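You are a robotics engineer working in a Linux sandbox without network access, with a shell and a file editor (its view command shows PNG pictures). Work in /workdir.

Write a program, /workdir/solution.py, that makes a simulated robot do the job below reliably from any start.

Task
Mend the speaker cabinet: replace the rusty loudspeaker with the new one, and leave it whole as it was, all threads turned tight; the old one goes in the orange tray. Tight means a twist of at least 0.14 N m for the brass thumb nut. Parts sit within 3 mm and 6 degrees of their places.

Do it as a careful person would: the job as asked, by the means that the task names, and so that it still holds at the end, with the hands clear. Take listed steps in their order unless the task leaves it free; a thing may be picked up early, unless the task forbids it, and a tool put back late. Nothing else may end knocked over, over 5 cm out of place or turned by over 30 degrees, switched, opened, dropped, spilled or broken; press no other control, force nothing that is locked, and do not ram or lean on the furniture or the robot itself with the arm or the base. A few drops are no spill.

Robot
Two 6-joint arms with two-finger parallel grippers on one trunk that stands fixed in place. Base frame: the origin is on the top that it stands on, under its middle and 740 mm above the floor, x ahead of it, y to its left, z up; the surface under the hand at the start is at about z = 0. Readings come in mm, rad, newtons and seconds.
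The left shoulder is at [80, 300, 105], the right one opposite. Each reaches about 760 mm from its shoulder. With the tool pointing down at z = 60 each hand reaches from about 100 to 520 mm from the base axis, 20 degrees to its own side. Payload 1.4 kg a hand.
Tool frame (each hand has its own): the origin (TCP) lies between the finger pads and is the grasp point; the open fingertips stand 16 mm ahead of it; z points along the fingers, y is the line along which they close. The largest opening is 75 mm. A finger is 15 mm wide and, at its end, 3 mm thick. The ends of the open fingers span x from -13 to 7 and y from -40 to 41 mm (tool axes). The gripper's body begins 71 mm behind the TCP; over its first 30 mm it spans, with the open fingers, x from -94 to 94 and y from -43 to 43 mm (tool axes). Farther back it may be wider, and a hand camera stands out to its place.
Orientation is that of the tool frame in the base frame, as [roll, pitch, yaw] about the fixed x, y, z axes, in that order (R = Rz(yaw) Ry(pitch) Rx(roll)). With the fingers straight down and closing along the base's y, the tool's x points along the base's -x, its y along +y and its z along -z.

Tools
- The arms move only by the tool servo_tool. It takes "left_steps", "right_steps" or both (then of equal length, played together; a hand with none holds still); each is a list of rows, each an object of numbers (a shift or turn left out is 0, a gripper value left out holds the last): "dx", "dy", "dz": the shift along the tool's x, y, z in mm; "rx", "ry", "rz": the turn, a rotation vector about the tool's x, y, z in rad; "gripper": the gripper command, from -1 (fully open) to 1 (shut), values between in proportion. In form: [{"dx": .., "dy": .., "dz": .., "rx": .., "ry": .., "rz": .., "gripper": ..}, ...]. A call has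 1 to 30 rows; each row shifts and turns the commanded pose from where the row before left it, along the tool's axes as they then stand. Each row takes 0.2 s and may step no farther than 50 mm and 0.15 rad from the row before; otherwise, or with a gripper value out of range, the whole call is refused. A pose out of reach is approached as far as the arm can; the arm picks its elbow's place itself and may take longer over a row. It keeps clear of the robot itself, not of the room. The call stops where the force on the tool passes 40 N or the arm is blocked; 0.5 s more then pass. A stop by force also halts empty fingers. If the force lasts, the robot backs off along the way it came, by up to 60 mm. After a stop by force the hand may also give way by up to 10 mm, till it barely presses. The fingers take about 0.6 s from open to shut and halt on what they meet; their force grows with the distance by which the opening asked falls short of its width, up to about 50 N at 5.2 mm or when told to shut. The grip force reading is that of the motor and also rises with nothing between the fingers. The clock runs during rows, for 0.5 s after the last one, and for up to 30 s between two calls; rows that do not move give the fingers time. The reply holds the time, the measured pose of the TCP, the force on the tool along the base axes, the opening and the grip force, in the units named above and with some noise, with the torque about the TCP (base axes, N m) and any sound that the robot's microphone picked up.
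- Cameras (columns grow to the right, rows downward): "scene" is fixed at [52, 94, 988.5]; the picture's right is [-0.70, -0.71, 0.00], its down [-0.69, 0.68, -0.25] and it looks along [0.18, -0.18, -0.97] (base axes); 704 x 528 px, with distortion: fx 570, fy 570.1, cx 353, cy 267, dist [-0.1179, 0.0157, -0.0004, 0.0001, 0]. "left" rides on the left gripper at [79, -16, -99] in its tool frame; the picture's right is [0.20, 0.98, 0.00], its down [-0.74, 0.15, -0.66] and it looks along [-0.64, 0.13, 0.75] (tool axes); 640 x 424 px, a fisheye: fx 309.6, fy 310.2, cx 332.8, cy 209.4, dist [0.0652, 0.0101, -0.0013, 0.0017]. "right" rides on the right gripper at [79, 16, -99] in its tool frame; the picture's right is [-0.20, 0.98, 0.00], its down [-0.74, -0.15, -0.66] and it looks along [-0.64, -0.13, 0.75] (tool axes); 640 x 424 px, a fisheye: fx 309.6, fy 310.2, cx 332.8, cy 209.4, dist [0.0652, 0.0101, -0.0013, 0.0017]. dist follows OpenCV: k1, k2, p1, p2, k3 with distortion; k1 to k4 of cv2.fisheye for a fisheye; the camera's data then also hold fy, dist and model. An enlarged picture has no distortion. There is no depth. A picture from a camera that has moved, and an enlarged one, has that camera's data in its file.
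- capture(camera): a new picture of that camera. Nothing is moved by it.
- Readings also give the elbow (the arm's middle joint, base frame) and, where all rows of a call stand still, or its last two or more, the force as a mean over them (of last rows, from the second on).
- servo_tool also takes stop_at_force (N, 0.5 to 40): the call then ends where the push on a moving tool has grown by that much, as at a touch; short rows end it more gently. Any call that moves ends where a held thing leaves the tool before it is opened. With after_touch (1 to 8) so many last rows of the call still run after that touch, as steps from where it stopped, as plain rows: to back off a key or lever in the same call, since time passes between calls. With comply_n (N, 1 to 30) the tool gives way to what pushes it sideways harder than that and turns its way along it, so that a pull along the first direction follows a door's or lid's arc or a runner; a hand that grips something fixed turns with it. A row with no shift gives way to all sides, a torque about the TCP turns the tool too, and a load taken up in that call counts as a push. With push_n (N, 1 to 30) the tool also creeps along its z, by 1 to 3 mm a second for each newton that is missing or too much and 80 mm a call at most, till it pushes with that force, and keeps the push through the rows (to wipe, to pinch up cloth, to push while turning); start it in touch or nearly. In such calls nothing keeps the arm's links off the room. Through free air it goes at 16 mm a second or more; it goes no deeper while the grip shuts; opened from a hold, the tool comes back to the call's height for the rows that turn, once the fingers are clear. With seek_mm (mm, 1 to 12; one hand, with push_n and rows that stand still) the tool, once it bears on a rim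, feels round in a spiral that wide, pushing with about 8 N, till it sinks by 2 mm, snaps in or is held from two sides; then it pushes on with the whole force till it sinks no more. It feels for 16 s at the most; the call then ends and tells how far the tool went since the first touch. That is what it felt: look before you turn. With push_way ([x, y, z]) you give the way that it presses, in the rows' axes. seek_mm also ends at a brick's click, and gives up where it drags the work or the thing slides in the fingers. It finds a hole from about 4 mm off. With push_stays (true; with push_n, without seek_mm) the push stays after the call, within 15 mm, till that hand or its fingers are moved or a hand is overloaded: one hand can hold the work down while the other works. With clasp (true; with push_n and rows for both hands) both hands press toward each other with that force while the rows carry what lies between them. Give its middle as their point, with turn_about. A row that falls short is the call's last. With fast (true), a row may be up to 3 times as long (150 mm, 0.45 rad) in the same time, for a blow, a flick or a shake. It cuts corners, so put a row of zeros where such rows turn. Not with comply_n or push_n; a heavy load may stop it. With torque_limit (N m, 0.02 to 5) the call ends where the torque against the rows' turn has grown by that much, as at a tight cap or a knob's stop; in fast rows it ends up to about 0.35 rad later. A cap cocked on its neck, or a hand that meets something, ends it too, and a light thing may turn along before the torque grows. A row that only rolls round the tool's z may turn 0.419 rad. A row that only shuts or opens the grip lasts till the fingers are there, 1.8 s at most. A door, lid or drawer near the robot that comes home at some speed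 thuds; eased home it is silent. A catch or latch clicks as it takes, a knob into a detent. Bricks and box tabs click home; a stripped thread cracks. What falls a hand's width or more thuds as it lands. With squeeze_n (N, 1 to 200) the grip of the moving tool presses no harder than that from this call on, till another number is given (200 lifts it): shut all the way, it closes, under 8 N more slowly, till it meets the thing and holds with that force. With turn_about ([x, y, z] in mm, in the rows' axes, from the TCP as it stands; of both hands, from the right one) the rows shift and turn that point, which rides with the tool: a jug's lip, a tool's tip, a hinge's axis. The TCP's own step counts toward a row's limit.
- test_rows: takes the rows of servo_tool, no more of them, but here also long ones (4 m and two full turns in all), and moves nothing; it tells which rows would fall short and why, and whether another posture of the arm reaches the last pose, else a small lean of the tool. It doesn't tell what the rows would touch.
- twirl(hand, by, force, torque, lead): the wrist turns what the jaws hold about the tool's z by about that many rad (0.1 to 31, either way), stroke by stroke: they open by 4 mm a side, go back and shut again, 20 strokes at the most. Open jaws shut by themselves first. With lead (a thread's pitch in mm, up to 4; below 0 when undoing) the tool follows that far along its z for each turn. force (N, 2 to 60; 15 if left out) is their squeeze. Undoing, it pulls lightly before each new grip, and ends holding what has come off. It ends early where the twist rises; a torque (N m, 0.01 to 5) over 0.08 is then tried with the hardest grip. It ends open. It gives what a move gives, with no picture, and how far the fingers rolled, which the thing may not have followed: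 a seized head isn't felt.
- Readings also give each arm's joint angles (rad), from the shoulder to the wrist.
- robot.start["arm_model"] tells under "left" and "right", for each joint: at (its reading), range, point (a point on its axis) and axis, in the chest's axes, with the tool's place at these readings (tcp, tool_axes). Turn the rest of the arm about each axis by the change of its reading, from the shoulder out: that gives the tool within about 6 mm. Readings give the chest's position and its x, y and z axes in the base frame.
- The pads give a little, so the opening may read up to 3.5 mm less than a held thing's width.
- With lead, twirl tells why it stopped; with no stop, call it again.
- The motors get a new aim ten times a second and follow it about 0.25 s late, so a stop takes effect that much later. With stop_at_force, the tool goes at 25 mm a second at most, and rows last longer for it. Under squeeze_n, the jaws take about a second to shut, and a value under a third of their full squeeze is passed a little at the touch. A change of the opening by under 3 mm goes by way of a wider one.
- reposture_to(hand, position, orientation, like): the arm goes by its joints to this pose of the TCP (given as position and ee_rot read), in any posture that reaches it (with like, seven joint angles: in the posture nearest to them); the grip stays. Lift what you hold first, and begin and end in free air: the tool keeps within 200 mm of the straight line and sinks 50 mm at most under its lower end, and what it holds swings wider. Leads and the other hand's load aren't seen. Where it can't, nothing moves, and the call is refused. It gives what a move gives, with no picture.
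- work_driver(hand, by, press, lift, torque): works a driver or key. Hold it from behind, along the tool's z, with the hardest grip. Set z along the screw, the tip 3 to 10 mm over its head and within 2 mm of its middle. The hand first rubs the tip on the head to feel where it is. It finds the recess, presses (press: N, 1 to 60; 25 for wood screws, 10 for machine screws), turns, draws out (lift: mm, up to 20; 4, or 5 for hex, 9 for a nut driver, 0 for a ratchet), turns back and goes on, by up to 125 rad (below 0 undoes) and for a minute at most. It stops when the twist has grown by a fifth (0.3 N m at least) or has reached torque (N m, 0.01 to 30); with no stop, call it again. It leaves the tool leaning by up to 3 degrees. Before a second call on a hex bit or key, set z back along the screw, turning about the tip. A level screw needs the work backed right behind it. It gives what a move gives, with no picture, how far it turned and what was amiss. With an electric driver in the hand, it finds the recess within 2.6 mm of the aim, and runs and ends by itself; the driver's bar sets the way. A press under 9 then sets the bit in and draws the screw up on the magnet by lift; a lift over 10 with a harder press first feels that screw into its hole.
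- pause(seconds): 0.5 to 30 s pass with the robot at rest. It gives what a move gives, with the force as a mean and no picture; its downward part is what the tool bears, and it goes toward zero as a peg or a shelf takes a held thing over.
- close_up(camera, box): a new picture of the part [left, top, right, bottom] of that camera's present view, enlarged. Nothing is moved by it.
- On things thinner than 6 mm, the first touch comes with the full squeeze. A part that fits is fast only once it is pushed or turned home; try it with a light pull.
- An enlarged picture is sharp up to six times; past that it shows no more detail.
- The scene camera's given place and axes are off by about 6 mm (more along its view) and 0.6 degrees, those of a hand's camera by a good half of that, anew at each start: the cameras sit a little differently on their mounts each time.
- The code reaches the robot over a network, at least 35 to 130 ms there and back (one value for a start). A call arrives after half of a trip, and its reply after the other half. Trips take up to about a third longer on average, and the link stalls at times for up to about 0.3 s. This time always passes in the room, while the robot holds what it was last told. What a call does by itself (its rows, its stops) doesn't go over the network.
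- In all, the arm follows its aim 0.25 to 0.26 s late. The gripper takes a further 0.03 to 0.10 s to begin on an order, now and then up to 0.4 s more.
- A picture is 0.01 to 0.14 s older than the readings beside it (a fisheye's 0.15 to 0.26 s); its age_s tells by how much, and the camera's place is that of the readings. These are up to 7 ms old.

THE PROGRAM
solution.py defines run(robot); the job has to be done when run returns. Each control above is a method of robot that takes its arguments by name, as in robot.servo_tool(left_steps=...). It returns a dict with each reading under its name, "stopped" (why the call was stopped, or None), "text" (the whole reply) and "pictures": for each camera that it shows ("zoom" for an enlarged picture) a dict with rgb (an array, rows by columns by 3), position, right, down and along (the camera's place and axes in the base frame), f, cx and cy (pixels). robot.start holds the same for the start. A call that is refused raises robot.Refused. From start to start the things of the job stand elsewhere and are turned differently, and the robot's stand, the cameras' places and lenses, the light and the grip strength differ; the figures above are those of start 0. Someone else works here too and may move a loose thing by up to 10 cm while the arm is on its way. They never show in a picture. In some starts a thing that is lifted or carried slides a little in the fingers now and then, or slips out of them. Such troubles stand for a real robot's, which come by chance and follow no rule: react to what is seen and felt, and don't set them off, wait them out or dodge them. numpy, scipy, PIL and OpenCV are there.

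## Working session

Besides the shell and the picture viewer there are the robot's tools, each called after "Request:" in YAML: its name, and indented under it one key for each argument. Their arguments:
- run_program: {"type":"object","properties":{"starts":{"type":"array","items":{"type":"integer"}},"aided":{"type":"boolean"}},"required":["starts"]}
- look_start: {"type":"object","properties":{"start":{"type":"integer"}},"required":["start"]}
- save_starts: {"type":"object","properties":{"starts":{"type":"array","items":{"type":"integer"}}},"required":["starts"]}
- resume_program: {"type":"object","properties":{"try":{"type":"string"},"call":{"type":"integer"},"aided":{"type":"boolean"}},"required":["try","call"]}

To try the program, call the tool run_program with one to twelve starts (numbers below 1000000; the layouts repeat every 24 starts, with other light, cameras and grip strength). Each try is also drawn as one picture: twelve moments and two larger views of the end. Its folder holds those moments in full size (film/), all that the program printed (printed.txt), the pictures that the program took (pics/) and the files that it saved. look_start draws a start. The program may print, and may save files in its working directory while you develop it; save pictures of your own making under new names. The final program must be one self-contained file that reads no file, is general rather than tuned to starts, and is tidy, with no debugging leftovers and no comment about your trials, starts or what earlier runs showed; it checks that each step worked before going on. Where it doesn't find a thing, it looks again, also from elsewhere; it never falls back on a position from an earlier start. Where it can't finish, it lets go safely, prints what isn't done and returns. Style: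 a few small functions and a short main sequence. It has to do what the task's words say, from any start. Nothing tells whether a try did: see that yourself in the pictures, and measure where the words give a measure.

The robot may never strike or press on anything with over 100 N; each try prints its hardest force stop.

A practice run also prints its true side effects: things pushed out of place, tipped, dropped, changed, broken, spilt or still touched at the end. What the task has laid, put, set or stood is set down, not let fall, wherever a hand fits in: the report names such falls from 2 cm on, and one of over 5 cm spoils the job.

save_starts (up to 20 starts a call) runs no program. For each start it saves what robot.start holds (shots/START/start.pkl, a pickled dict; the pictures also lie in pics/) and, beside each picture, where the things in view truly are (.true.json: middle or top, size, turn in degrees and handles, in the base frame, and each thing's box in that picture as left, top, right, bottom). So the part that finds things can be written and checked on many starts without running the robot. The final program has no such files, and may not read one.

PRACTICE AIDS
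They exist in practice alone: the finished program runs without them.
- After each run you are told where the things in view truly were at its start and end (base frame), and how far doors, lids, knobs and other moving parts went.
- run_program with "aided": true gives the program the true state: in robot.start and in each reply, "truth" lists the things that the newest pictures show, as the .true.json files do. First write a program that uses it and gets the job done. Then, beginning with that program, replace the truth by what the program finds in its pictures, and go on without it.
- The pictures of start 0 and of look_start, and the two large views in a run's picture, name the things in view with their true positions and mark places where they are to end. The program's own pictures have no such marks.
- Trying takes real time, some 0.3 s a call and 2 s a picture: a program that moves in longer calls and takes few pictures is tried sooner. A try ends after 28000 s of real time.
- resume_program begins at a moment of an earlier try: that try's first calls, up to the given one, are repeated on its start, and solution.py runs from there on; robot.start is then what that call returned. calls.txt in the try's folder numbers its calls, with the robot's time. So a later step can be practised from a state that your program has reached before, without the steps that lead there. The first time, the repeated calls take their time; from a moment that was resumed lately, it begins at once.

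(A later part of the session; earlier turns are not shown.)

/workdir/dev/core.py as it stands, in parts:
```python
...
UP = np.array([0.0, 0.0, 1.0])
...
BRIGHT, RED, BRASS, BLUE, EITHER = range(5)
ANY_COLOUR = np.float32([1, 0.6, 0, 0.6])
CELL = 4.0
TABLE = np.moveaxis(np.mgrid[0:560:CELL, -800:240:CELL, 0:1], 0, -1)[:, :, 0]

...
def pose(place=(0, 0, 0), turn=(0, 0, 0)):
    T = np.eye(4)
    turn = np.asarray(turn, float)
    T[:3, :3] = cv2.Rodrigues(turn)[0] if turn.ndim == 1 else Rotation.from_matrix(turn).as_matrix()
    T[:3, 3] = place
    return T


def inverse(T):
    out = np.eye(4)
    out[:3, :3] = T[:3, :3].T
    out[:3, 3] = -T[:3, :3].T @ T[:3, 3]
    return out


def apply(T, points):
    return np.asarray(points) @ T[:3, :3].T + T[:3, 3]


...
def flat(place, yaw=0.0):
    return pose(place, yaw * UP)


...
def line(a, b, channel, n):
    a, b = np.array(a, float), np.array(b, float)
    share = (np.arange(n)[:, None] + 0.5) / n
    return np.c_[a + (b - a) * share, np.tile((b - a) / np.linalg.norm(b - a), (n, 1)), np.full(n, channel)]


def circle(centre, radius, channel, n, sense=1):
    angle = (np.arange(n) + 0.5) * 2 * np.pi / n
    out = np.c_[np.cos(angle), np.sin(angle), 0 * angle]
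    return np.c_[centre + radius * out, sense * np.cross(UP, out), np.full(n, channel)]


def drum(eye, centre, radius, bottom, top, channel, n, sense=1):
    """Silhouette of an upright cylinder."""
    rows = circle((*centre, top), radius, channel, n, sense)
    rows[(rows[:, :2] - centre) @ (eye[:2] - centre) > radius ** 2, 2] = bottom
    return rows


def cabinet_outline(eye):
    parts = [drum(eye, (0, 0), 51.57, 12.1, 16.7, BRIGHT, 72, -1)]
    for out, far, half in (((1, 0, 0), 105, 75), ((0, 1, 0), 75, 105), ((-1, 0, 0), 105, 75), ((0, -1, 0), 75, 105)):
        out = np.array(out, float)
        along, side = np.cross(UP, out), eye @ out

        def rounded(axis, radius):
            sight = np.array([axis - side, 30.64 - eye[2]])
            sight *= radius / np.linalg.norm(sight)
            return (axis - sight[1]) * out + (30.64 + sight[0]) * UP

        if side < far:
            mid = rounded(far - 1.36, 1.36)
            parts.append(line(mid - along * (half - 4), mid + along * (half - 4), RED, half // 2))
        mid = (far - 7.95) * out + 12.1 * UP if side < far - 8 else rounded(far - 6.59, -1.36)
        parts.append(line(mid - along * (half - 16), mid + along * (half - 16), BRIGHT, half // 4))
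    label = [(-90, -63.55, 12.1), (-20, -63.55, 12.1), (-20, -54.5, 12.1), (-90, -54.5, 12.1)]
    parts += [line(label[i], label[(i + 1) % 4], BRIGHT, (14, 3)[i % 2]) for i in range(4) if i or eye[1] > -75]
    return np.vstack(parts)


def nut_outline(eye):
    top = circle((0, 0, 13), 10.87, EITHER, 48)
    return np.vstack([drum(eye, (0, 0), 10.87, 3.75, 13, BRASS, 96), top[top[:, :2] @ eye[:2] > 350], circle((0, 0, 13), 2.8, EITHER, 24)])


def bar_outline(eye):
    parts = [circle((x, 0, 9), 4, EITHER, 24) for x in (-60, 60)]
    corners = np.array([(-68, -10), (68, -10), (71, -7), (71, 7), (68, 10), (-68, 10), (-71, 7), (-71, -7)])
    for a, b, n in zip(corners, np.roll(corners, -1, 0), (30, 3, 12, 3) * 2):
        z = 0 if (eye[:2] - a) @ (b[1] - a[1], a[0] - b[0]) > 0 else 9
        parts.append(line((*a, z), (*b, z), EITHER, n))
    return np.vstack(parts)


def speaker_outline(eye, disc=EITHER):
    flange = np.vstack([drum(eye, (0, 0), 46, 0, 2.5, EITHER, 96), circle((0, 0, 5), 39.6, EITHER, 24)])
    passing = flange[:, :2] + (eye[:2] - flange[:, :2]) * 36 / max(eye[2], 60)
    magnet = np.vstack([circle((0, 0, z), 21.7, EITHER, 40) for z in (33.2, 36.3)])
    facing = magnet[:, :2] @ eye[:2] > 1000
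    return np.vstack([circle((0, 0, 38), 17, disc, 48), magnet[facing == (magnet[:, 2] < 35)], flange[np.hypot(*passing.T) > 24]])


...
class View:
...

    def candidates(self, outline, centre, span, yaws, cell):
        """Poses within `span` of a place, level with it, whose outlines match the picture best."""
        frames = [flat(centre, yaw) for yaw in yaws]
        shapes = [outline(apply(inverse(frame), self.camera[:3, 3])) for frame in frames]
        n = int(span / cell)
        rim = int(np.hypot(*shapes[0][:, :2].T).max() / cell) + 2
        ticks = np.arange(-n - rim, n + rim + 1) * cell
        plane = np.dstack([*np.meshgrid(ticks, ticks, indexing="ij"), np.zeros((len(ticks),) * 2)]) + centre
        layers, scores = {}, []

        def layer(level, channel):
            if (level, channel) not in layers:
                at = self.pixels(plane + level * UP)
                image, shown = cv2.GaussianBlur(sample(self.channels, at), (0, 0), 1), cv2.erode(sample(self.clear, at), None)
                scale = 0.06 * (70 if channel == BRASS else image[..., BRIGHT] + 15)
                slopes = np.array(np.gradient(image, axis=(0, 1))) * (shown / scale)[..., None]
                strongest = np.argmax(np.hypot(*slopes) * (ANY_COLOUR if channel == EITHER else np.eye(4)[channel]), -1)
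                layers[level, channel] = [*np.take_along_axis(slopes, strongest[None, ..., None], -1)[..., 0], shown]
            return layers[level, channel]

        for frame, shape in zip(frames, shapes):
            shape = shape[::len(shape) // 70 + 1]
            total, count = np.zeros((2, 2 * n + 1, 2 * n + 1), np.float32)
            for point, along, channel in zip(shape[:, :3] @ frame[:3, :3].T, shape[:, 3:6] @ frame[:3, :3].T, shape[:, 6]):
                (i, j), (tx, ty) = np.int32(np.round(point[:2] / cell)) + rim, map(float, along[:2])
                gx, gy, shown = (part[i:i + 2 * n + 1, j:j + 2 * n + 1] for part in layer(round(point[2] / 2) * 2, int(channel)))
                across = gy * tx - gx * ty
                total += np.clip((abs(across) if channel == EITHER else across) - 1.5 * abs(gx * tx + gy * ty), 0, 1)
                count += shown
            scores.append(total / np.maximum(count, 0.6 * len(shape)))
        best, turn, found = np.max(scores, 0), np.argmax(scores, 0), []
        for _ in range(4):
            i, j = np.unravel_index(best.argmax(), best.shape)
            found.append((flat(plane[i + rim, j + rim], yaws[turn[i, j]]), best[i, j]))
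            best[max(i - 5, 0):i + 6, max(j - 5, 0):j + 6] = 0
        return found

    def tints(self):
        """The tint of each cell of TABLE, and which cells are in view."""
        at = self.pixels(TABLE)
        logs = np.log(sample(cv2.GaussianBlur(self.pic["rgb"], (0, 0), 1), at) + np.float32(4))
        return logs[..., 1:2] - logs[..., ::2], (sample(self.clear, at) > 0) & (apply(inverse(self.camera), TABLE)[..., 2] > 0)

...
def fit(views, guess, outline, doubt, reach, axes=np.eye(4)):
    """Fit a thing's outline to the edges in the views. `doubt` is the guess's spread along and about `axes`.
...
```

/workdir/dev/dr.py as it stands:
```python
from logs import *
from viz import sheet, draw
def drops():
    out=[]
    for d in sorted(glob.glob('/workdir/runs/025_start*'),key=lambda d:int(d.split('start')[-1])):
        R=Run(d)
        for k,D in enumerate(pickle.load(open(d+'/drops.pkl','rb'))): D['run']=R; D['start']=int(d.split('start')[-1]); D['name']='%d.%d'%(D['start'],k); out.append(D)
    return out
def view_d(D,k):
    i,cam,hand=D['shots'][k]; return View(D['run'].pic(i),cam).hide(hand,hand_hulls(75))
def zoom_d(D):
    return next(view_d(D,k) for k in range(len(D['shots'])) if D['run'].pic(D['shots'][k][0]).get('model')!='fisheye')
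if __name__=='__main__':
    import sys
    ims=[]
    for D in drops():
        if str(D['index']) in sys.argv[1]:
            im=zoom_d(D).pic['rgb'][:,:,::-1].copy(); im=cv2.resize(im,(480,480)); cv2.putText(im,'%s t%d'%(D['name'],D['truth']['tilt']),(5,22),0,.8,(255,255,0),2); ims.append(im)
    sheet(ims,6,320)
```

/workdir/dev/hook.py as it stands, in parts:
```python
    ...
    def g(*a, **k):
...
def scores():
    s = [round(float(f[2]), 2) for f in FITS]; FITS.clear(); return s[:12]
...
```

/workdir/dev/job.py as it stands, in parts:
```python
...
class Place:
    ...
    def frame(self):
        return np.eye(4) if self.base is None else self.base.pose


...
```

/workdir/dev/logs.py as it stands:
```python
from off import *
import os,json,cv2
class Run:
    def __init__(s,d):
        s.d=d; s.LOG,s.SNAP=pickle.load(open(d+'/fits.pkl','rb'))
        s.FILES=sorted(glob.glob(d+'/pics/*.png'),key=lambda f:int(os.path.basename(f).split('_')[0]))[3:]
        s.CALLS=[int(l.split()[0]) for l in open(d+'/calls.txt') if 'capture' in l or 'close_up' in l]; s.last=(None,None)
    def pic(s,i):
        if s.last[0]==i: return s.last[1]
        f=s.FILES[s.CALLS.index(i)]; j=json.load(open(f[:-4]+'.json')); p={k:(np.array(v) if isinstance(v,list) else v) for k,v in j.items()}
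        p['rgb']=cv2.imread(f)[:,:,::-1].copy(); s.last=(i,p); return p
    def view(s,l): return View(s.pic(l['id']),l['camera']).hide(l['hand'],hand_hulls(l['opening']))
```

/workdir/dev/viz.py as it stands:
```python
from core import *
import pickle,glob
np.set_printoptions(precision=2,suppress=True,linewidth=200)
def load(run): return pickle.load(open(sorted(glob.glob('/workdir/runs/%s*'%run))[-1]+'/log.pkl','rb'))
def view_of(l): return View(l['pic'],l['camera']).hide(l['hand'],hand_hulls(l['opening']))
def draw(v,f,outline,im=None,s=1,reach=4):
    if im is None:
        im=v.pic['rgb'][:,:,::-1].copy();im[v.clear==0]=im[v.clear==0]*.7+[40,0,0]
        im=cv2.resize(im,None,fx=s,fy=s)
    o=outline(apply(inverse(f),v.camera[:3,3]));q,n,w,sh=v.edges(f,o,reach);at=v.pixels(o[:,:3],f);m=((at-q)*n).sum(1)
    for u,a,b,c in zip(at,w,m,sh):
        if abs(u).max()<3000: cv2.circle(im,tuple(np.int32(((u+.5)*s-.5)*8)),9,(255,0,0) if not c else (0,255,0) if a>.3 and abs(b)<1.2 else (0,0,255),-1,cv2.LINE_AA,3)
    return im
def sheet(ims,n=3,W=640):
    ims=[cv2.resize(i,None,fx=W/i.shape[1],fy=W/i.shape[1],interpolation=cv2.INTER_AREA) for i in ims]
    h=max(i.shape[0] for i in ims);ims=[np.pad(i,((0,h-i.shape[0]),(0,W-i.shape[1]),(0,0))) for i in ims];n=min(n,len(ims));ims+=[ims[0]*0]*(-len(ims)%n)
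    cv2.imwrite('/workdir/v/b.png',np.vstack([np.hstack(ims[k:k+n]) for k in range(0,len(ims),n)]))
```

View /workdir/v/c.png

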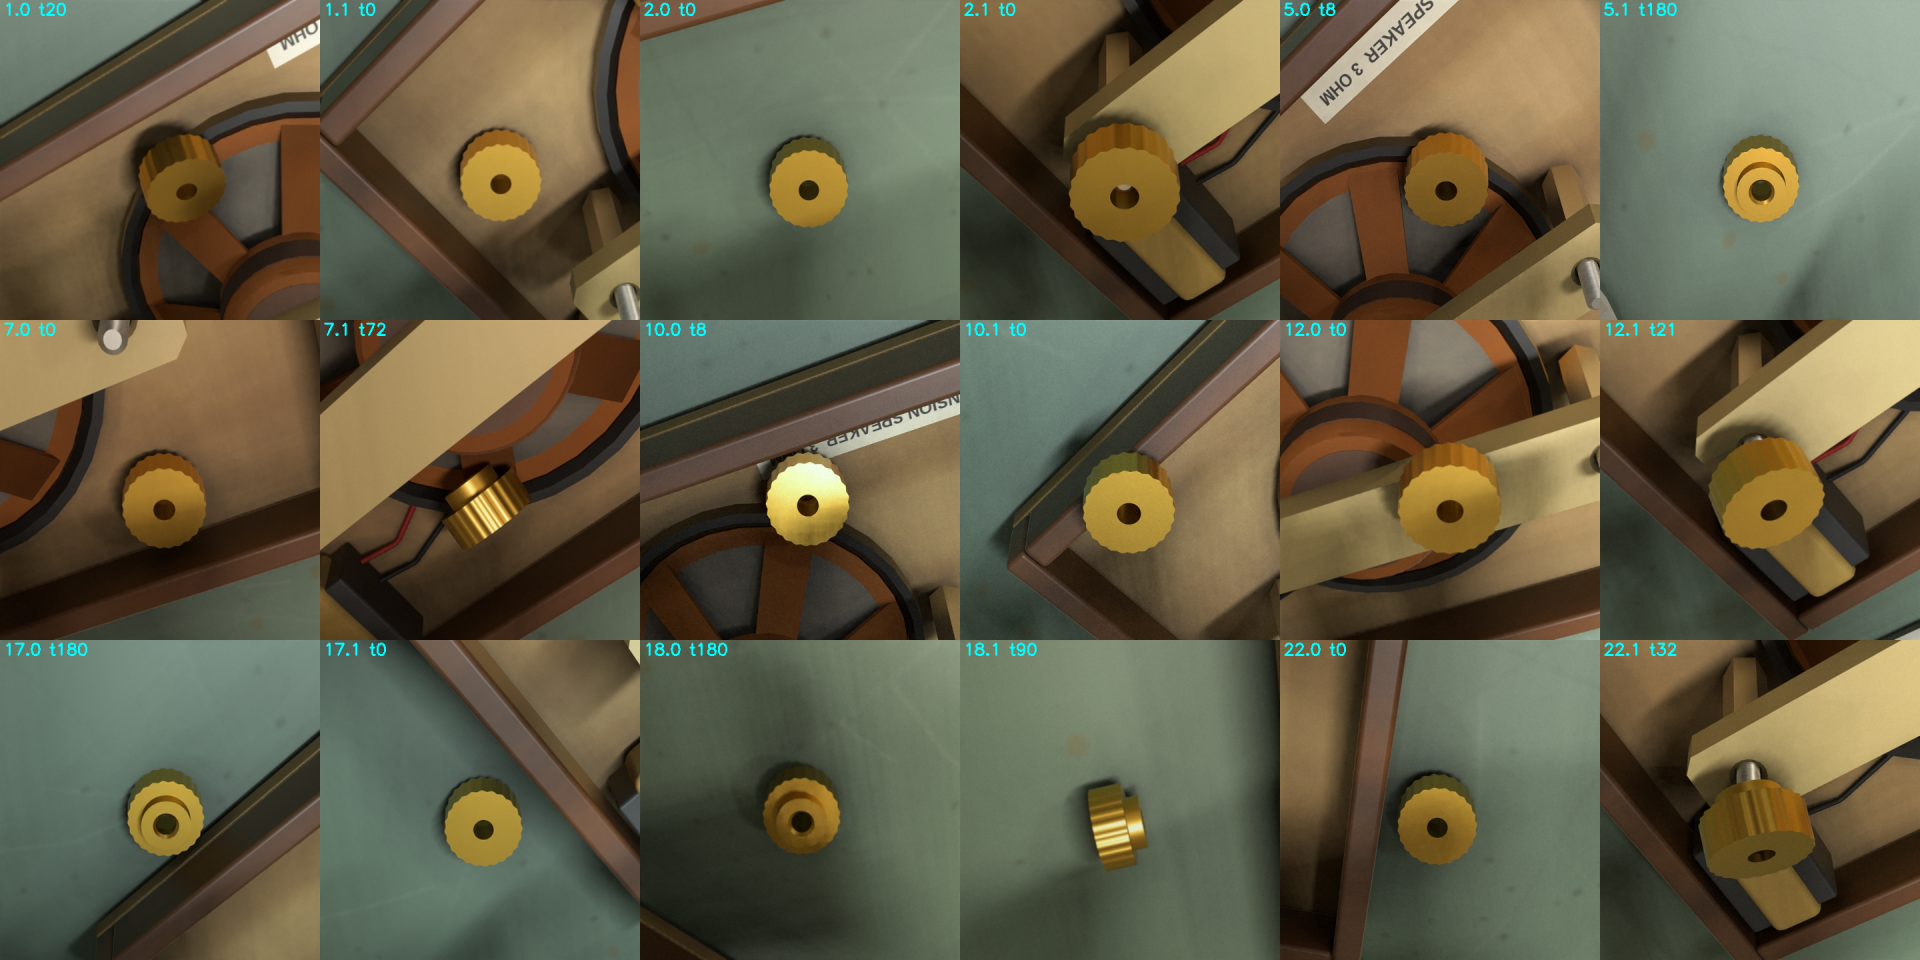

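View /workdir/v/b.png

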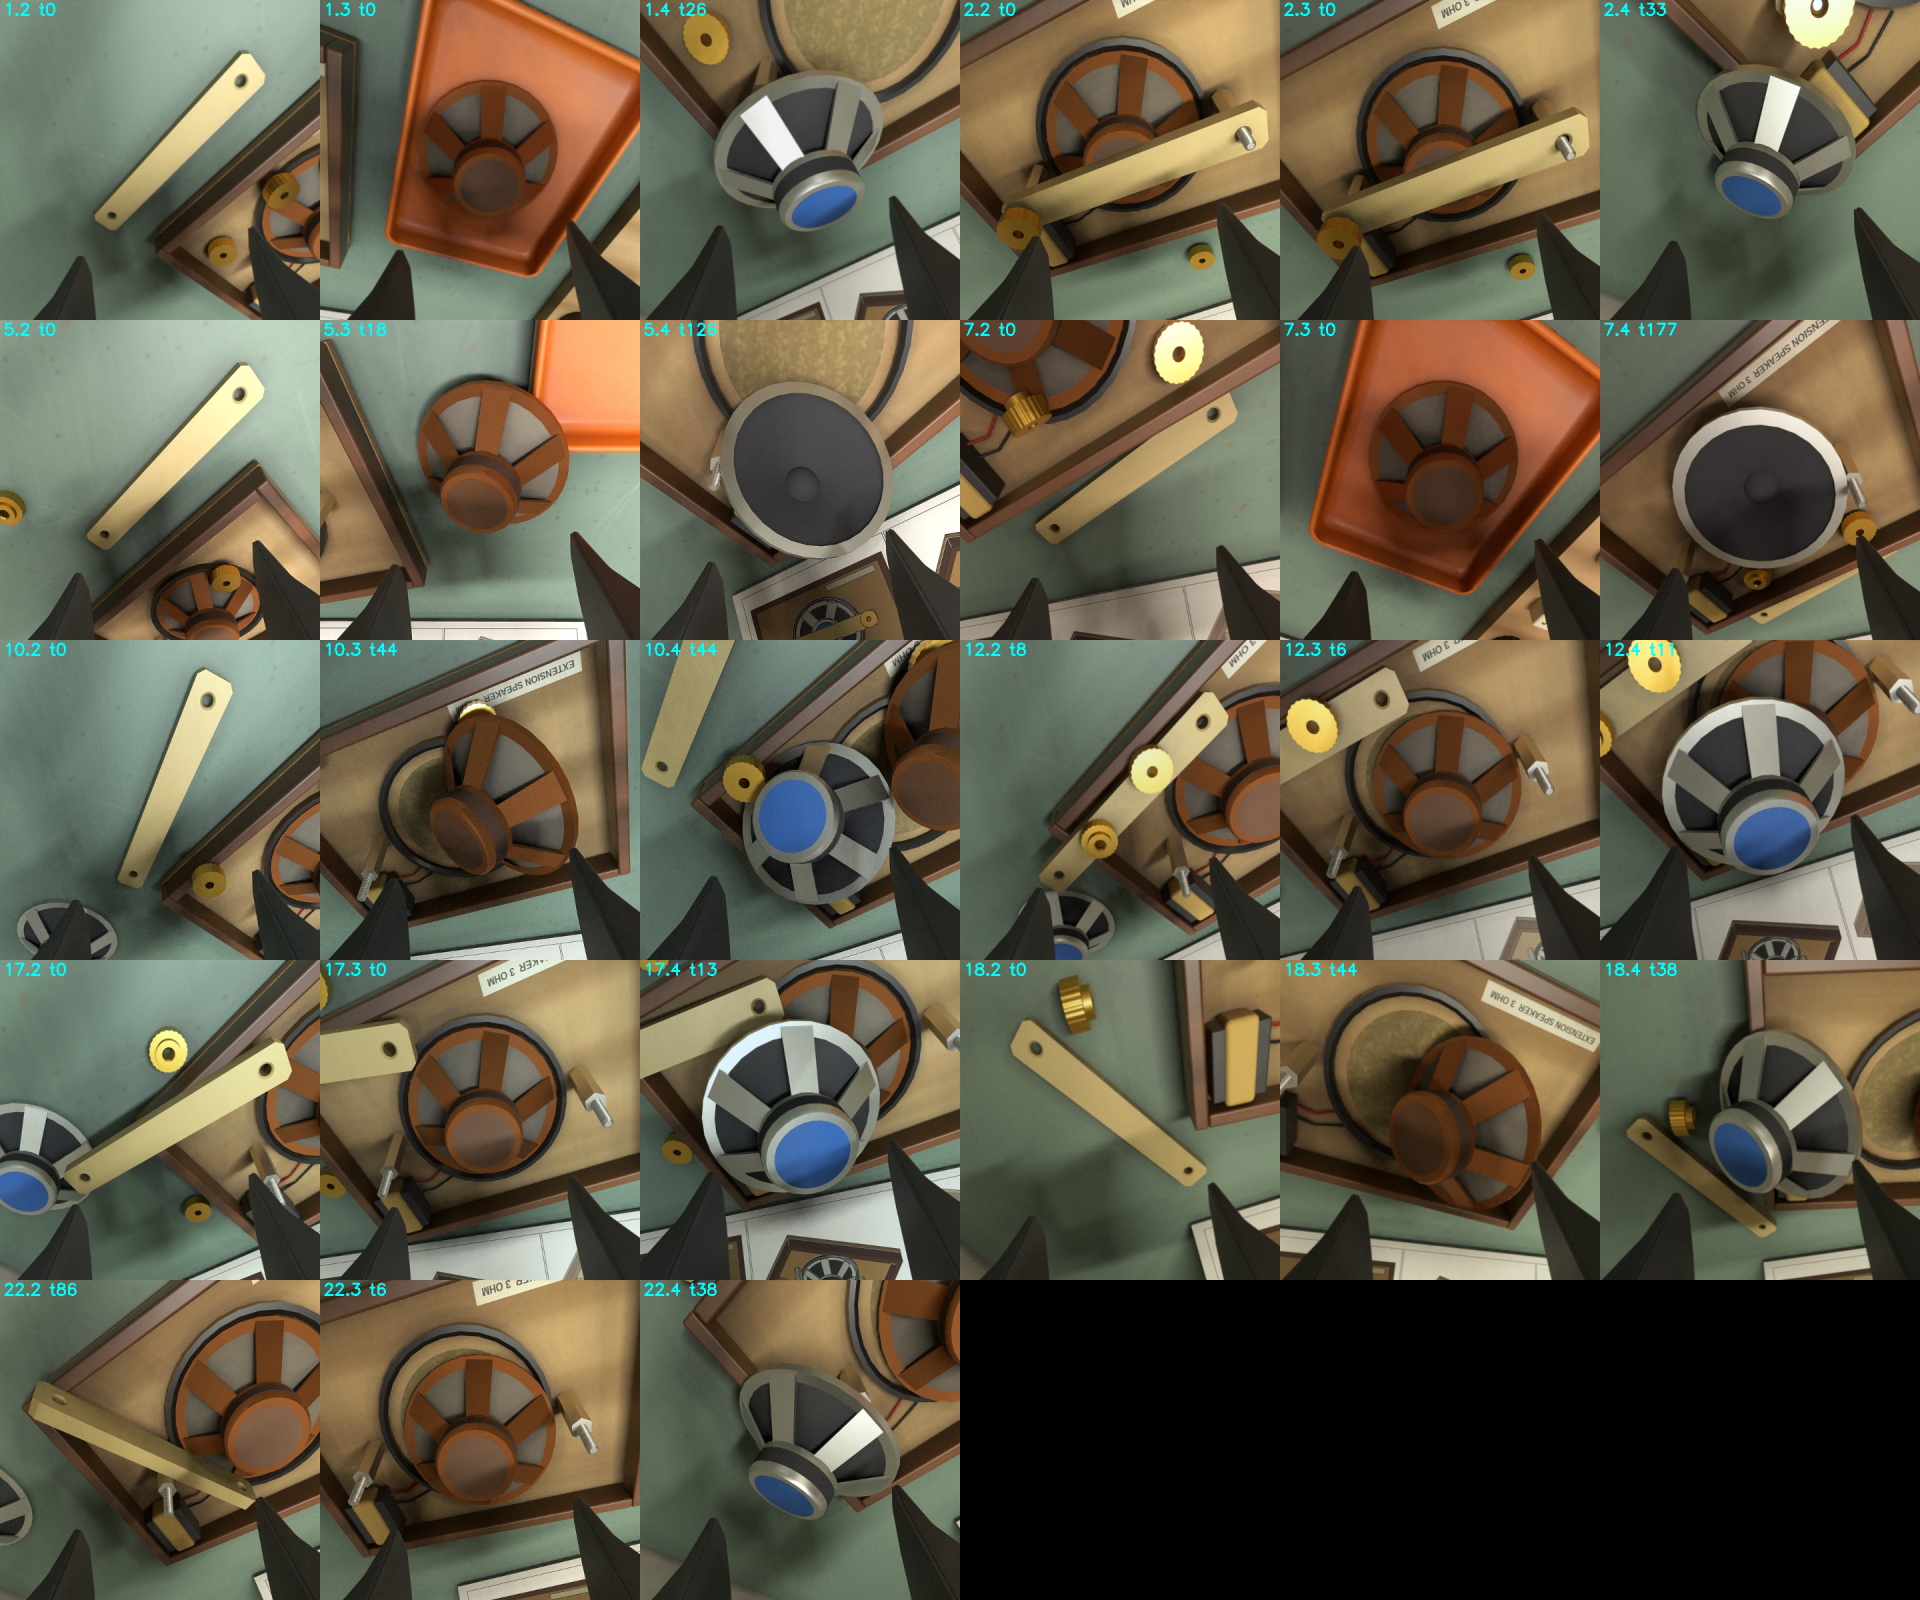

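```bash
cd /workdir/dev; python3 - <<'E'
s=open('core.py').read()
a=s.index("def drum("); b=s.index("def cabinet_outline")
s=s[:a]+'''def drum(eye, radius, bottom, top, channel, n, creases=0):
    """Silhouette of a cylinder about z as seen from any side, and the near rim of the end that shows."""
    parts, bearing, off = [], np.arctan2(eye[1], eye[0]), np.hypot(*eye[:2])
    for z in (bottom, top):
        shows = (eye[2] > z) == (z == top)
        rim, crease = circle((0, 0, z), radius, channel, n, np.sign(eye[2] - z)), circle((0, 0, z), radius, EITHER, creases * shows)
        parts += [rim[(rim[:, :2] @ eye[:2] > radius ** 2) != shows], crease[crease[:, :2] @ eye[:2] > 3 * radius ** 2]]
    for side in (-1, 1):
        at = apply(flat((0, 0, 0), bearing + side * np.arccos(radius / max(off, radius))), [(radius, 0, bottom), (radius, 0, top)])
        parts.append(line(*at[::side], channel, int(n * (top - bottom) / (6.3 * radius) * off / np.linalg.norm(eye))))
    return np.vstack(parts)


def unhidden(rows, eye, height, radius):
    """The rows whose line of sight doesn't cross a disc about z."""
    share = (height - rows[:, 2]) / (eye[2] - rows[:, 2])
    crossing = rows[:, :2] + (eye[:2] - rows[:, :2]) * share[:, None]
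    return rows[(share < 0) | (share > 1) | (np.hypot(*crossing.T) > radius)]


'''+s[b:]
s=s.replace("parts = [drum(eye, (0, 0), 51.57, 12.1, 16.7, BRIGHT, 72, -1)]","parts = [drum(eye, 51.57, 12.1, 16.7, BRIGHT, 72) * (1, 1, 1, -1, -1, -1, 1)]")
a=s.index("def nut_outline"); b=s.index("def bar_outline")
s=s[:a]+'''def nut_outline(eye):
    disc, hub = drum(eye, 10.87, 3.75, 13, BRASS, 96, 48), drum(eye, 6.9, 0, 3.7, EITHER, 48, 48)
    slant = (eye[2] - 6) / np.linalg.norm(eye)
    hole = circle((0, 0, 13 * (slant > 0)), 2.8, EITHER, 24 * (abs(slant) > 0.25))
    return np.vstack([unhidden(disc, eye, 0, 6.9), unhidden(hub, eye, 3.75, 11.5), hole])


'''+s[b:]
s=s.replace('''    flange = np.vstack([drum(eye, (0, 0), 46, 0, 2.5, EITHER, 96), circle((0, 0, 5), 39.6, EITHER, 24)])
    passing = flange[:, :2] + (eye[:2] - flange[:, :2]) * 36 / max(eye[2], 60)
''','''    flange = np.vstack([drum(eye, 46, 0, 2.5, EITHER, 96), circle((0, 0, 5), 39.6, EITHER, 24)])
''').replace("flange[np.hypot(*passing.T) > 24]])","unhidden(unhidden(flange, eye, 38, 24), eye, 21, 24)])")
s=s.replace('''    def candidates(self, outline, centre, span, yaws, cell):
        """Poses within `span` of a place, level with it, whose outlines match the picture best."""
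        frames = [flat(centre, yaw) for yaw in yaws]
        shapes = [outline(apply(inverse(frame), self.camera[:3, 3])) for frame in frames]
        n = int(span / cell)
        rim = int(np.hypot(*shapes[0][:, :2].T).max() / cell) + 2
''','''    def candidates(self, outline, centre, span, frames, cell):
        """The frames, shifted level to within `span` of a centre, whose outlines match the picture best."""
        eye = self.camera[:3, 3] - centre
        shapes = [outline(apply(inverse(frame), eye)) for frame in frames]
        n = int(span / cell)
        rim = int(max(abs(apply(frame, shape[:, :3])[:, :2]).max() for frame, shape in zip(frames, shapes)) / cell) + 2
''')
s=s.replace('''            for point, along, channel in zip(shape[:, :3] @ frame[:3, :3].T, shape[:, 3:6] @ frame[:3, :3].T, shape[:, 6]):
                (i, j), (tx, ty) = np.int32(np.round(point[:2] / cell)) + rim, map(float, along[:2])
                gx, gy, shown = (part[i:i + 2 * n + 1, j:j + 2 * n + 1] for part in layer(round(point[2] / 2) * 2, int(channel)))
''','''            points, along = apply(frame, shape[:, :3]), shape[:, 3:6] @ frame[:3, :3].T
            along = along[:, :2] - along[:, 2:] * eye[:2] / eye[2] + 1e-9
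            along /= np.linalg.norm(along, axis=1, keepdims=True)
            for (i, j, k), (tx, ty), channel in zip(np.int32(np.round(points / cell)) + (rim, rim, 0), along.tolist(), shape[:, 6]):
                gx, gy, shown = (part[i:i + 2 * n + 1, j:j + 2 * n + 1] for part in layer(k * cell, int(channel)))
''')
s=s.replace("found.append((flat(plane[i + rim, j + rim], yaws[turn[i, j]]), best[i, j]))","found.append((pose(plane[i + rim, j + rim]) @ frames[turn[i, j]], best[i, j]))")
open('core.py','w').write(s)
E
cat > h1.py <<'E'
from dr import *
import sys,time
def attitudes(most,step,half):
    return [flat((0,0,0),yaw)@pose(turn=(0,tilt,0))@pose(-half*UP) for tilt in np.arange(0,most+.01,step) for yaw in np.arange(0,6.28,6.283/max(round(6.283*np.sin(tilt)/step),1))]
A=attitudes(np.pi,np.pi/10,6.5); print(len(A))
ims=[]
for D in drops():
    if D['index']<5: continue
    t=D['truth']; v=zoom_d(D); t0=time.time()
    c=np.array(t['centre'],float); c+= (v.camera[:3,3]-c)*0.04
    found=v.candidates(nut_outline,c,5,A,0.6); t1=time.time()
    R=[fit([v],g,nut_outline,[3,3,3,.15,.15,1e-4],14,pose(6.5*UP)) for g,m in found]
    f,s=max(R,key=lambda r:r[1])
    print(D['name'],'tilt',t['tilt'],'got',round(np.degrees(np.arccos(f[2,2]))),'err',apply(f,6.5*UP)-t['centre'],[(round(float(m),2),round(np.degrees(np.arccos(g[2,2]))),round(float(r[1]),2)) for (g,m),r in zip(found,R)],round(t1-t0,1),round(time.time()-t1,1))
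    im=draw(v,f,nut_outline); h,w=im.shape[:2]; im=cv2.resize(im[h//4:3*h//4,w//4:3*w//4],(480,480)); cv2.putText(im,D['name'],(5,22),0,.8,(255,255,0),2); ims.append(im)
sheet(ims,6,320); print(v.pic['rgb'].shape)
E
python3 h1.py
```

```text
128
1.0 tilt 20 got 21 err [1.5 4.7 2.8] [(0.73, 18, 0.81), (0.44, 90, 0.24), (0.43, 54, 0.23), (0.42, 90, 0.23)] 0.3 0.1
1.1 tilt 0 got 2 err [2.3 4.4 2. ] [(1.0, 0, 0.93), (0.64, 36, 0.48), (0.49, 36, 0.29), (0.39, 72, 0.2)] 0.3 0.1
2.0 tilt 0 got 1 err [1.3 0.9 1.1] [(1.0, 0, 0.92), (0.75, 36, 0.64), (0.63, 36, 0.38), (0.54, 36, 0.59)] 0.3 0.1
2.1 tilt 0 got 1 err [ 1.3 -0.9  0.7] [(0.84, 0, 0.85), (0.53, 36, 0.33), (0.43, 36, 0.24), (0.43, 90, 0.35)] 0.3 0.1
5.0 tilt 8 got 7 err [0.4 1.5 2.1] [(0.83, 18, 0.86), (0.62, 72, 0.5), (0.54, 36, 0.6), (0.46, 90, 0.38)] 0.3 0.1
5.1 tilt 180 got 2 err [ 0.9 -1.7 -2.8] [(0.99, 0, 0.84), (0.65, 72, 0.55), (0.59, 36, 0.46), (0.58, 54, 0.49)] 0.3 0.1
7.0 tilt 0 got 1 err [0.3 0.3 2.3] [(0.99, 0, 0.92), (0.59, 36, 0.59), (0.47, 72, 0.44), (0.46, 36, 0.28)] 0.3 0.1
7.1 tilt 72 got 89 err [0.5 0.4 5.1] [(0.52, 180, 0.23), (0.51, 90, 0.32), (0.43, 36, 0.31), (0.39, 144, 0.29)] 0.3 0.1
10.0 tilt 8 got 9 err [-0.3  0.9  4. ] [(0.66, 18, 0.9), (0.43, 54, 0.47), (0.42, 18, 0.56), (0.38, 144, 0.32)] 0.3 0.1
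10.1 tilt 0 got 1 err [ 2.3 -0.5  0.9] [(0.98, 0, 0.89), (0.54, 90, 0.41), (0.46, 72, 0.43), (0.44, 72, 0.22)] 0.3 0.1
12.0 tilt 0 got 2 err [ 1.8  1.  -0.1] [(0.8, 0, 0.82), (0.46, 18, 0.81), (0.43, 36, 0.26), (0.42, 54, 0.21)] 0.3 0.1
12.1 tilt 21 got 20 err [0.4 0.3 0.3] [(0.83, 18, 0.83), (0.55, 162, 0.47), (0.45, 36, 0.25), (0.41, 54, 0.19)] 0.3 0.1
17.0 tilt 180 got 1 err [ 0.6  0.5 -2.8] [(0.94, 0, 0.85), (0.68, 162, 0.38), (0.6, 72, 0.37), (0.56, 36, 0.48)] 0.3 0.1
17.1 tilt 0 got 1 err [ 0.7 -0.3  1.6] [(1.0, 0, 0.97), (0.75, 36, 0.51), (0.69, 36, 0.95), (0.58, 36, 0.94)] 0.3 0.1
18.0 tilt 180 got 0 err [ 0.4 -0.8 -4.2] [(0.99, 0, 0.86), (0.69, 162, 0.37), (0.61, 36, 0.38), (0.55, 36, 0.34)] 0.3 0.1
18.1 tilt 90 got 82 err [-0.7 -3.1  5.8] [(0.57, 90, 0.42), (0.47, 90, 0.39), (0.39, 144, 0.19), (0.39, 108, 0.22)] 0.3 0.1
22.0 tilt 0 got 1 err [ 0.  -1.6  2. ] [(1.0, 0, 0.92), (0.74, 36, 0.61), (0.57, 36, 0.92), (0.55, 36, 0.41)] 0.3 0.1
22.1 tilt 32 got 31 err [ 2.  -3.6  0.4] [(0.63, 36, 0.79), (0.38, 54, 0.21), (0.35, 108, 0.22), (0.32, 18, 0.2)] 0.3 0.1
(640, 640, 3)
```

View /workdir/v/b.png

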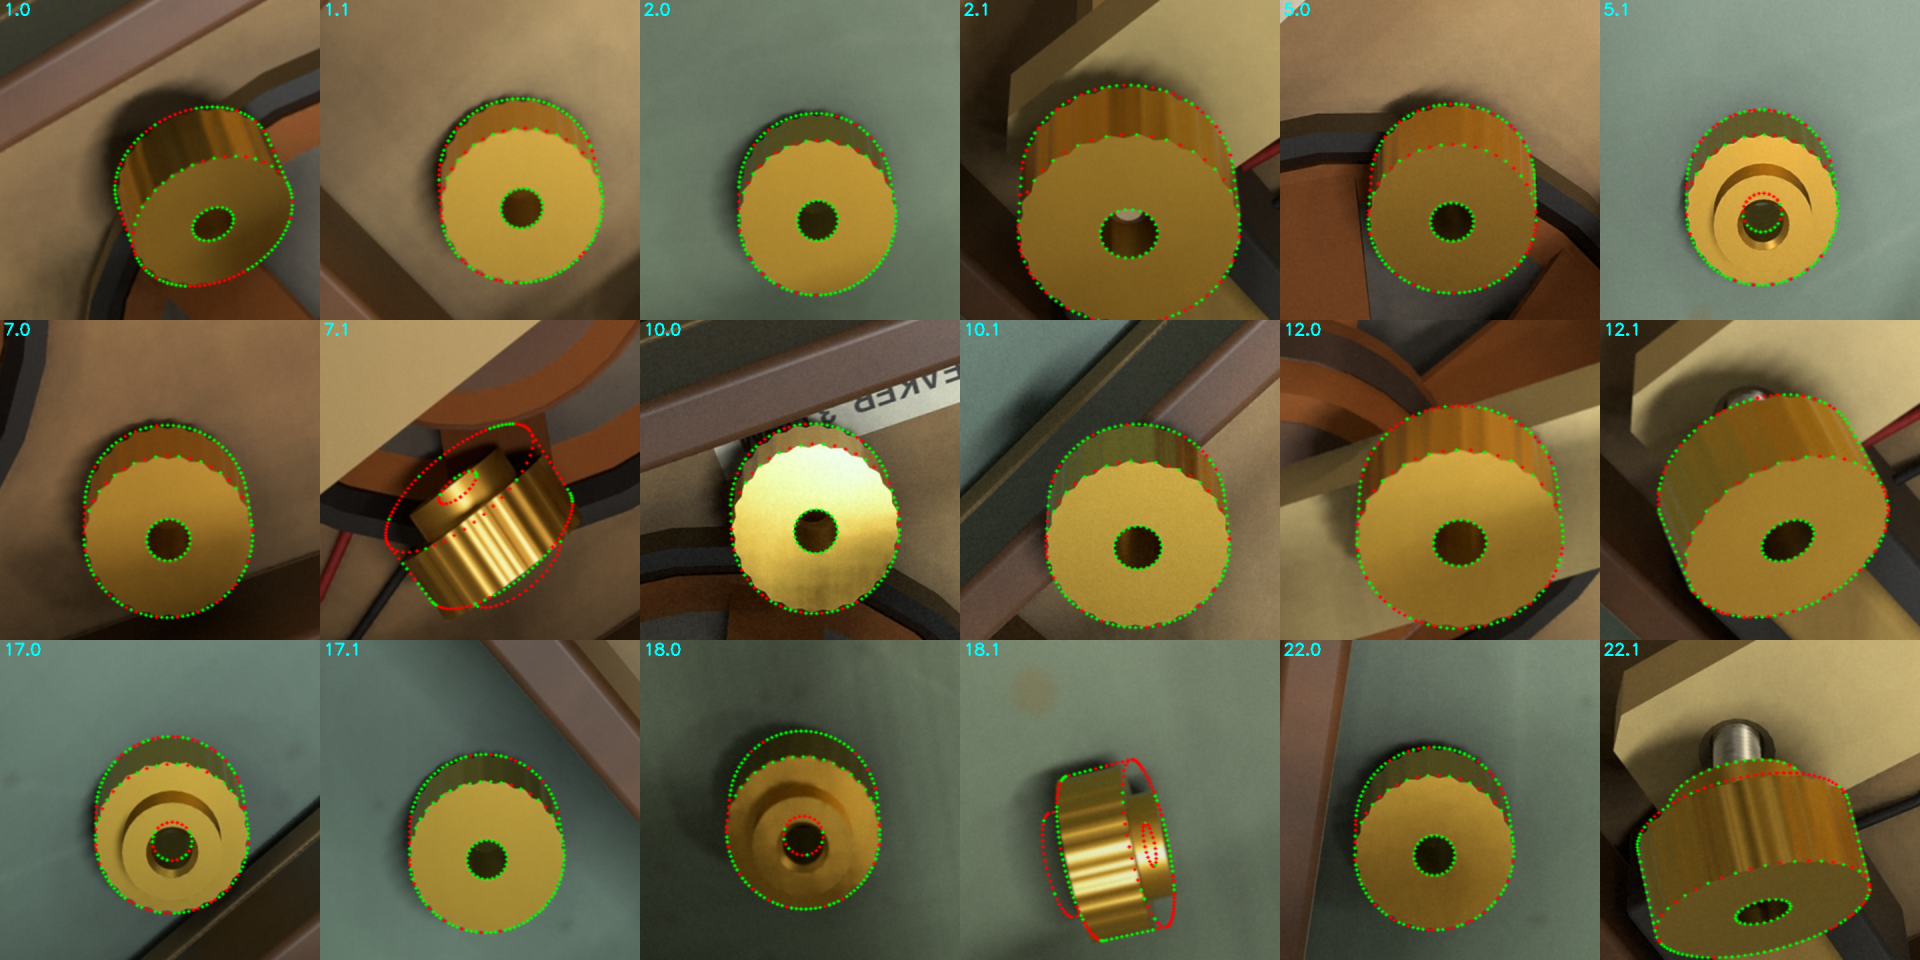

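```bash
cd /workdir/dev; python3 - <<'E'
s=open('core.py').read()
a=s.index("def drum("); b=s.index("def cabinet_outline")
s=s[:a]+'''def near_rim(eye, radius, height, n):
    rim = circle((0, 0, height), radius, EITHER, n)
    return rim[rim[:, :2] @ eye[:2] > 3 * radius ** 2]


def drum(eye, radius, bottom, top, channel, n):
    """Silhouette of a cylinder about z, seen from any side."""
    parts, bearing, off = [], np.arctan2(eye[1], eye[0]), np.hypot(*eye[:2])
    for z in (bottom, top):
        rim = circle((0, 0, z), radius, channel, n, np.sign(eye[2] - z))
        parts.append(rim[(rim[:, :2] @ eye[:2] > radius ** 2) == ((eye[2] > z) != (z == top))])
    for side in (-1, 1):
        ends = apply(flat((0, 0, 0), bearing + side * np.arccos(radius / max(off, radius))), [(radius, 0, bottom), (radius, 0, top)])
        parts.append(line(*ends[::side], channel, int(n * (top - bottom) / (6.3 * radius) * off / np.linalg.norm(eye))))
    return np.vstack(parts)


def beside(rows, eye, height, radius):
    """The rows that show beside a disc about z."""
    share = (height - rows[:, 2:3]) / (eye[2] - rows[:, 2:3])
    return rows[np.linalg.norm(rows[:, :2] + (eye[:2] - rows[:, :2]) * share, axis=1) > radius]


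'''+s[b:]
a=s.index("def nut_outline"); b=s.index("def bar_outline")
s=s[:a]+'''def nut_outline(eye):
    parts = [drum(eye, 10.87, 3.75, 13, BRASS, 96), beside(drum(eye, 6.9, 0, 3.7, BRASS, 60), eye, 3.75, 11.5)]
    slant = (eye[2] - 8) / np.linalg.norm(eye)
    if slant > 0.2:
        parts += [near_rim(eye, 10.87, 13, 48), circle((0, 0, 13), 2.8, EITHER, 40)]
    if slant < -0.2:
        parts[0] = beside(parts[0], eye, 0, 6.9)
        parts += [near_rim(eye, 10.87, 3.75, 48), near_rim(eye, 6.9, 3.75, 48), near_rim(eye, 6.9, 0, 48), circle((0, 0, 0), HOLE, EITHER, 24)]
    return np.vstack(parts)


'''+s[b:]
s=s.replace("unhidden(unhidden(flange, eye, 38, 24), eye, 21, 24)])","beside(beside(flange, eye, 38, 24), eye, 21, 24)])")
a=s.index("        best, turn, found = np.max"); b=s.index("    def tints")
s=s[:a]+'''        scores, axes, found = np.array(scores), np.array(frames)[:, :3, 2], []
        for _ in range(count):
            k, i, j = np.unravel_index(scores.argmax(), scores.shape)
            found.append((pose(plane[i + rim, j + rim]) @ frames[k], scores[k, i, j]))
            scores[axes @ axes[k] > 0.9, max(i - 5, 0):i + 6, max(j - 5, 0):j + 6] = 0
        return found

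'''+s[b:]
s=s.replace("span, frames, cell):","span, frames, cell, count=4):").replace("total, count = np.zeros((2, 2","total, seen = np.zeros((2, 2").replace("                count += shown","                seen += shown").replace("np.maximum(count, 0.6","np.maximum(seen, 0.6")
s=s.replace("CELL = 4.0","CELL = 4.0\nHOLE = 3.7")
open('core.py','w').write(s)
E
cat > h1.py <<'E'
from dr import *
import sys,time
def attitudes(most,step,half):
    return [flat((0,0,0),yaw)@pose(turn=(0,tilt,0))@pose(-half*UP) for tilt in np.arange(0,most+.01,step) for yaw in np.arange(0,6.28,6.283/max(round(6.283*np.sin(tilt)/step),1))]
A=attitudes(np.pi,np.pi/12,6.5); print(len(A))
ims=[]
for D in drops():
    if D['index']<5: continue
    t=D['truth']; v=zoom_d(D); t0=time.time()
    c=np.array(t['centre'],float); c+= (v.camera[:3,3]-c)*0.04
    found=v.candidates(nut_outline,c,5,A,0.9,8); t1=time.time()
    R=[fit([v],g,nut_outline,[3,3,3,.15,.15,1e-4],20,pose(6.5*UP)) for g,m in found]
    f,s=max(R,key=lambda r:r[1])
    print(D['name'],'tilt',t['tilt'],'got',round(np.degrees(np.arccos(f[2,2]))),'err',apply(f,6.5*UP)-t['centre'],[(round(float(m),2),round(np.degrees(np.arccos(r[0][2,2]))),round(float(r[1]),2)) for (g,m),r in zip(found,R)],round(t1-t0,1),round(time.time()-t1,1))
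    im=draw(v,f,nut_outline); h,w=im.shape[:2]; im=cv2.resize(im[h//4:3*h//4,w//4:3*w//4],(480,480)); cv2.putText(im,D['name'],(5,22),0,.8,(255,255,0),2); ims.append(im)
sheet(ims,6,320)
E
python3 h1.py
```

```text
184
1.0 tilt 20 got 21 err [1.5 4.7 2.7] [(0.75, 21, 0.83), (0.66, 21, 0.81), (0.66, 140, 0.29), (0.62, 43, 0.3), (0.59, 31, 0.37), (0.59, 107, 0.41), (0.58, 21, 0.81), (0.57, 159, 0.55)] 0.3 0.1
1.1 tilt 0 got 2 err [2.3 4.4 1.9] [(1.0, 2, 0.94), (0.93, 14, 0.65), (0.89, 2, 0.93), (0.88, 142, 0.51), (0.84, 29, 0.43), (0.77, 1, 0.91), (0.76, 178, 0.6), (0.75, 2, 0.93)] 0.3 0.1
2.0 tilt 0 got 1 err [1.3 0.9 1.1] [(1.0, 1, 0.93), (0.98, 26, 0.49), (0.95, 1, 0.93), (0.9, 1, 0.93), (0.87, 1, 0.93), (0.85, 172, 0.57), (0.78, 1, 0.93), (0.77, 1, 0.93)] 0.3 0.1
2.1 tilt 0 got 1 err [ 1.3 -0.8  0.8] [(0.91, 1, 0.86), (0.8, 154, 0.57), (0.7, 28, 0.52), (0.68, 179, 0.55), (0.68, 53, 0.5), (0.68, 58, 0.35), (0.67, 50, 0.33), (0.66, 1, 0.88)] 0.3 0.1
5.0 tilt 8 got 8 err [0.6 1.4 1.8] [(0.83, 7, 0.87), (0.83, 7, 0.87), (0.81, 8, 0.95), (0.75, 160, 0.64), (0.64, 133, 0.48), (0.64, 172, 0.57), (0.63, 51, 0.44), (0.63, 45, 0.48)] 0.3 0.1
5.1 tilt 180 got 179 err [ 0.8 -1.5  1.3] [(1.0, 2, 0.81), (0.96, 171, 0.7), (0.91, 22, 0.4), (0.89, 2, 0.83), (0.86, 17, 0.42), (0.85, 179, 0.93), (0.85, 2, 0.82), (0.81, 57, 0.56)] 0.3 0.1
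7.0 tilt 0 got 1 err [0.4 0.3 2.2] [(0.99, 1, 0.91), (0.87, 1, 0.91), (0.83, 35, 0.52), (0.81, 174, 0.58), (0.74, 1, 0.91), (0.73, 1, 0.91), (0.72, 1, 0.9), (0.72, 55, 0.51)] 0.3 0.1
7.1 tilt 72 got 63 err [ 2.4 -0.6  1.2] [(0.53, 172, 0.29), (0.52, 44, 0.27), (0.52, 149, 0.3), (0.52, 28, 0.3), (0.52, 89, 0.31), (0.51, 57, 0.3), (0.51, 33, 0.34), (0.5, 63, 0.65)] 0.3 0.1
10.0 tilt 8 got 9 err [-0.   0.8  3.1] [(0.66, 10, 0.89), (0.58, 9, 0.91), (0.53, 10, 0.88), (0.51, 10, 0.9), (0.48, 106, 0.38), (0.47, 157, 0.44), (0.45, 121, 0.42), (0.45, 172, 0.63)] 0.3 0.1
10.1 tilt 0 got 1 err [ 2.2 -0.4  1.1] [(1.0, 1, 0.9), (0.92, 32, 0.53), (0.83, 1, 0.9), (0.83, 158, 0.62), (0.81, 1, 0.89), (0.76, 1, 0.9), (0.73, 1, 0.91), (0.73, 131, 0.51)] 0.3 0.1
12.0 tilt 0 got 2 err [ 1.8  1.  -0.1] [(0.85, 2, 0.82), (0.76, 2, 0.84), (0.75, 155, 0.56), (0.75, 2, 0.82), (0.67, 39, 0.45), (0.65, 62, 0.31), (0.65, 50, 0.31), (0.64, 178, 0.51)] 0.3 0.1
12.1 tilt 21 got 20 err [0.4 0.3 0.2] [(0.89, 20, 0.84), (0.75, 145, 0.35), (0.67, 52, 0.34), (0.66, 20, 0.87), (0.65, 86, 0.4), (0.64, 160, 0.52), (0.61, 61, 0.35), (0.6, 91, 0.41)] 0.3 0.1
17.0 tilt 180 got 179 err [0.4 0.6 1.4] [(0.97, 1, 0.78), (0.94, 179, 0.91), (0.86, 2, 0.78), (0.86, 1, 0.77), (0.83, 148, 0.64), (0.82, 32, 0.62), (0.8, 153, 0.3), (0.77, 61, 0.54)] 0.3 0.1
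17.1 tilt 0 got 1 err [ 0.7 -0.3  1.6] [(1.0, 1, 0.97), (0.98, 30, 0.58), (0.95, 1, 0.94), (0.95, 2, 0.98), (0.86, 168, 0.57), (0.8, 1, 0.99), (0.8, 16, 0.67), (0.79, 32, 0.35)] 0.3 0.1
18.0 tilt 180 got 179 err [ 0.2 -0.9 -0.1] [(1.0, 0, 0.78), (0.92, 179, 0.88), (0.91, 0, 0.79), (0.86, 16, 0.54), (0.86, 21, 0.48), (0.85, 179, 0.89), (0.83, 8, 0.71), (0.82, 52, 0.44)] 0.3 0.1
18.1 tilt 90 got 78 err [ 1.6 -2.4  1.5] [(0.82, 78, 0.74), (0.63, 152, 0.27), (0.62, 81, 0.37), (0.6, 130, 0.24), (0.55, 15, 0.32), (0.54, 41, 0.3), (0.52, 110, 0.33), (0.52, 77, 0.27)] 0.3 0.1
22.0 tilt 0 got 1 err [ 0.  -1.6  2.1] [(1.0, 1, 0.93), (0.98, 1, 0.93), (0.97, 1, 0.93), (0.91, 159, 0.6), (0.89, 1, 0.93), (0.84, 1, 0.93), (0.81, 179, 0.6), (0.8, 1, 0.93)] 0.3 0.1
22.1 tilt 32 got 31 err [ 2.2 -3.8  0.2] [(0.75, 31, 0.79), (0.59, 134, 0.3), (0.58, 10, 0.36), (0.57, 75, 0.4), (0.53, 44, 0.33), (0.53, 93, 0.3), (0.53, 157, 0.39), (0.53, 27, 0.31)] 0.3 0.1
```

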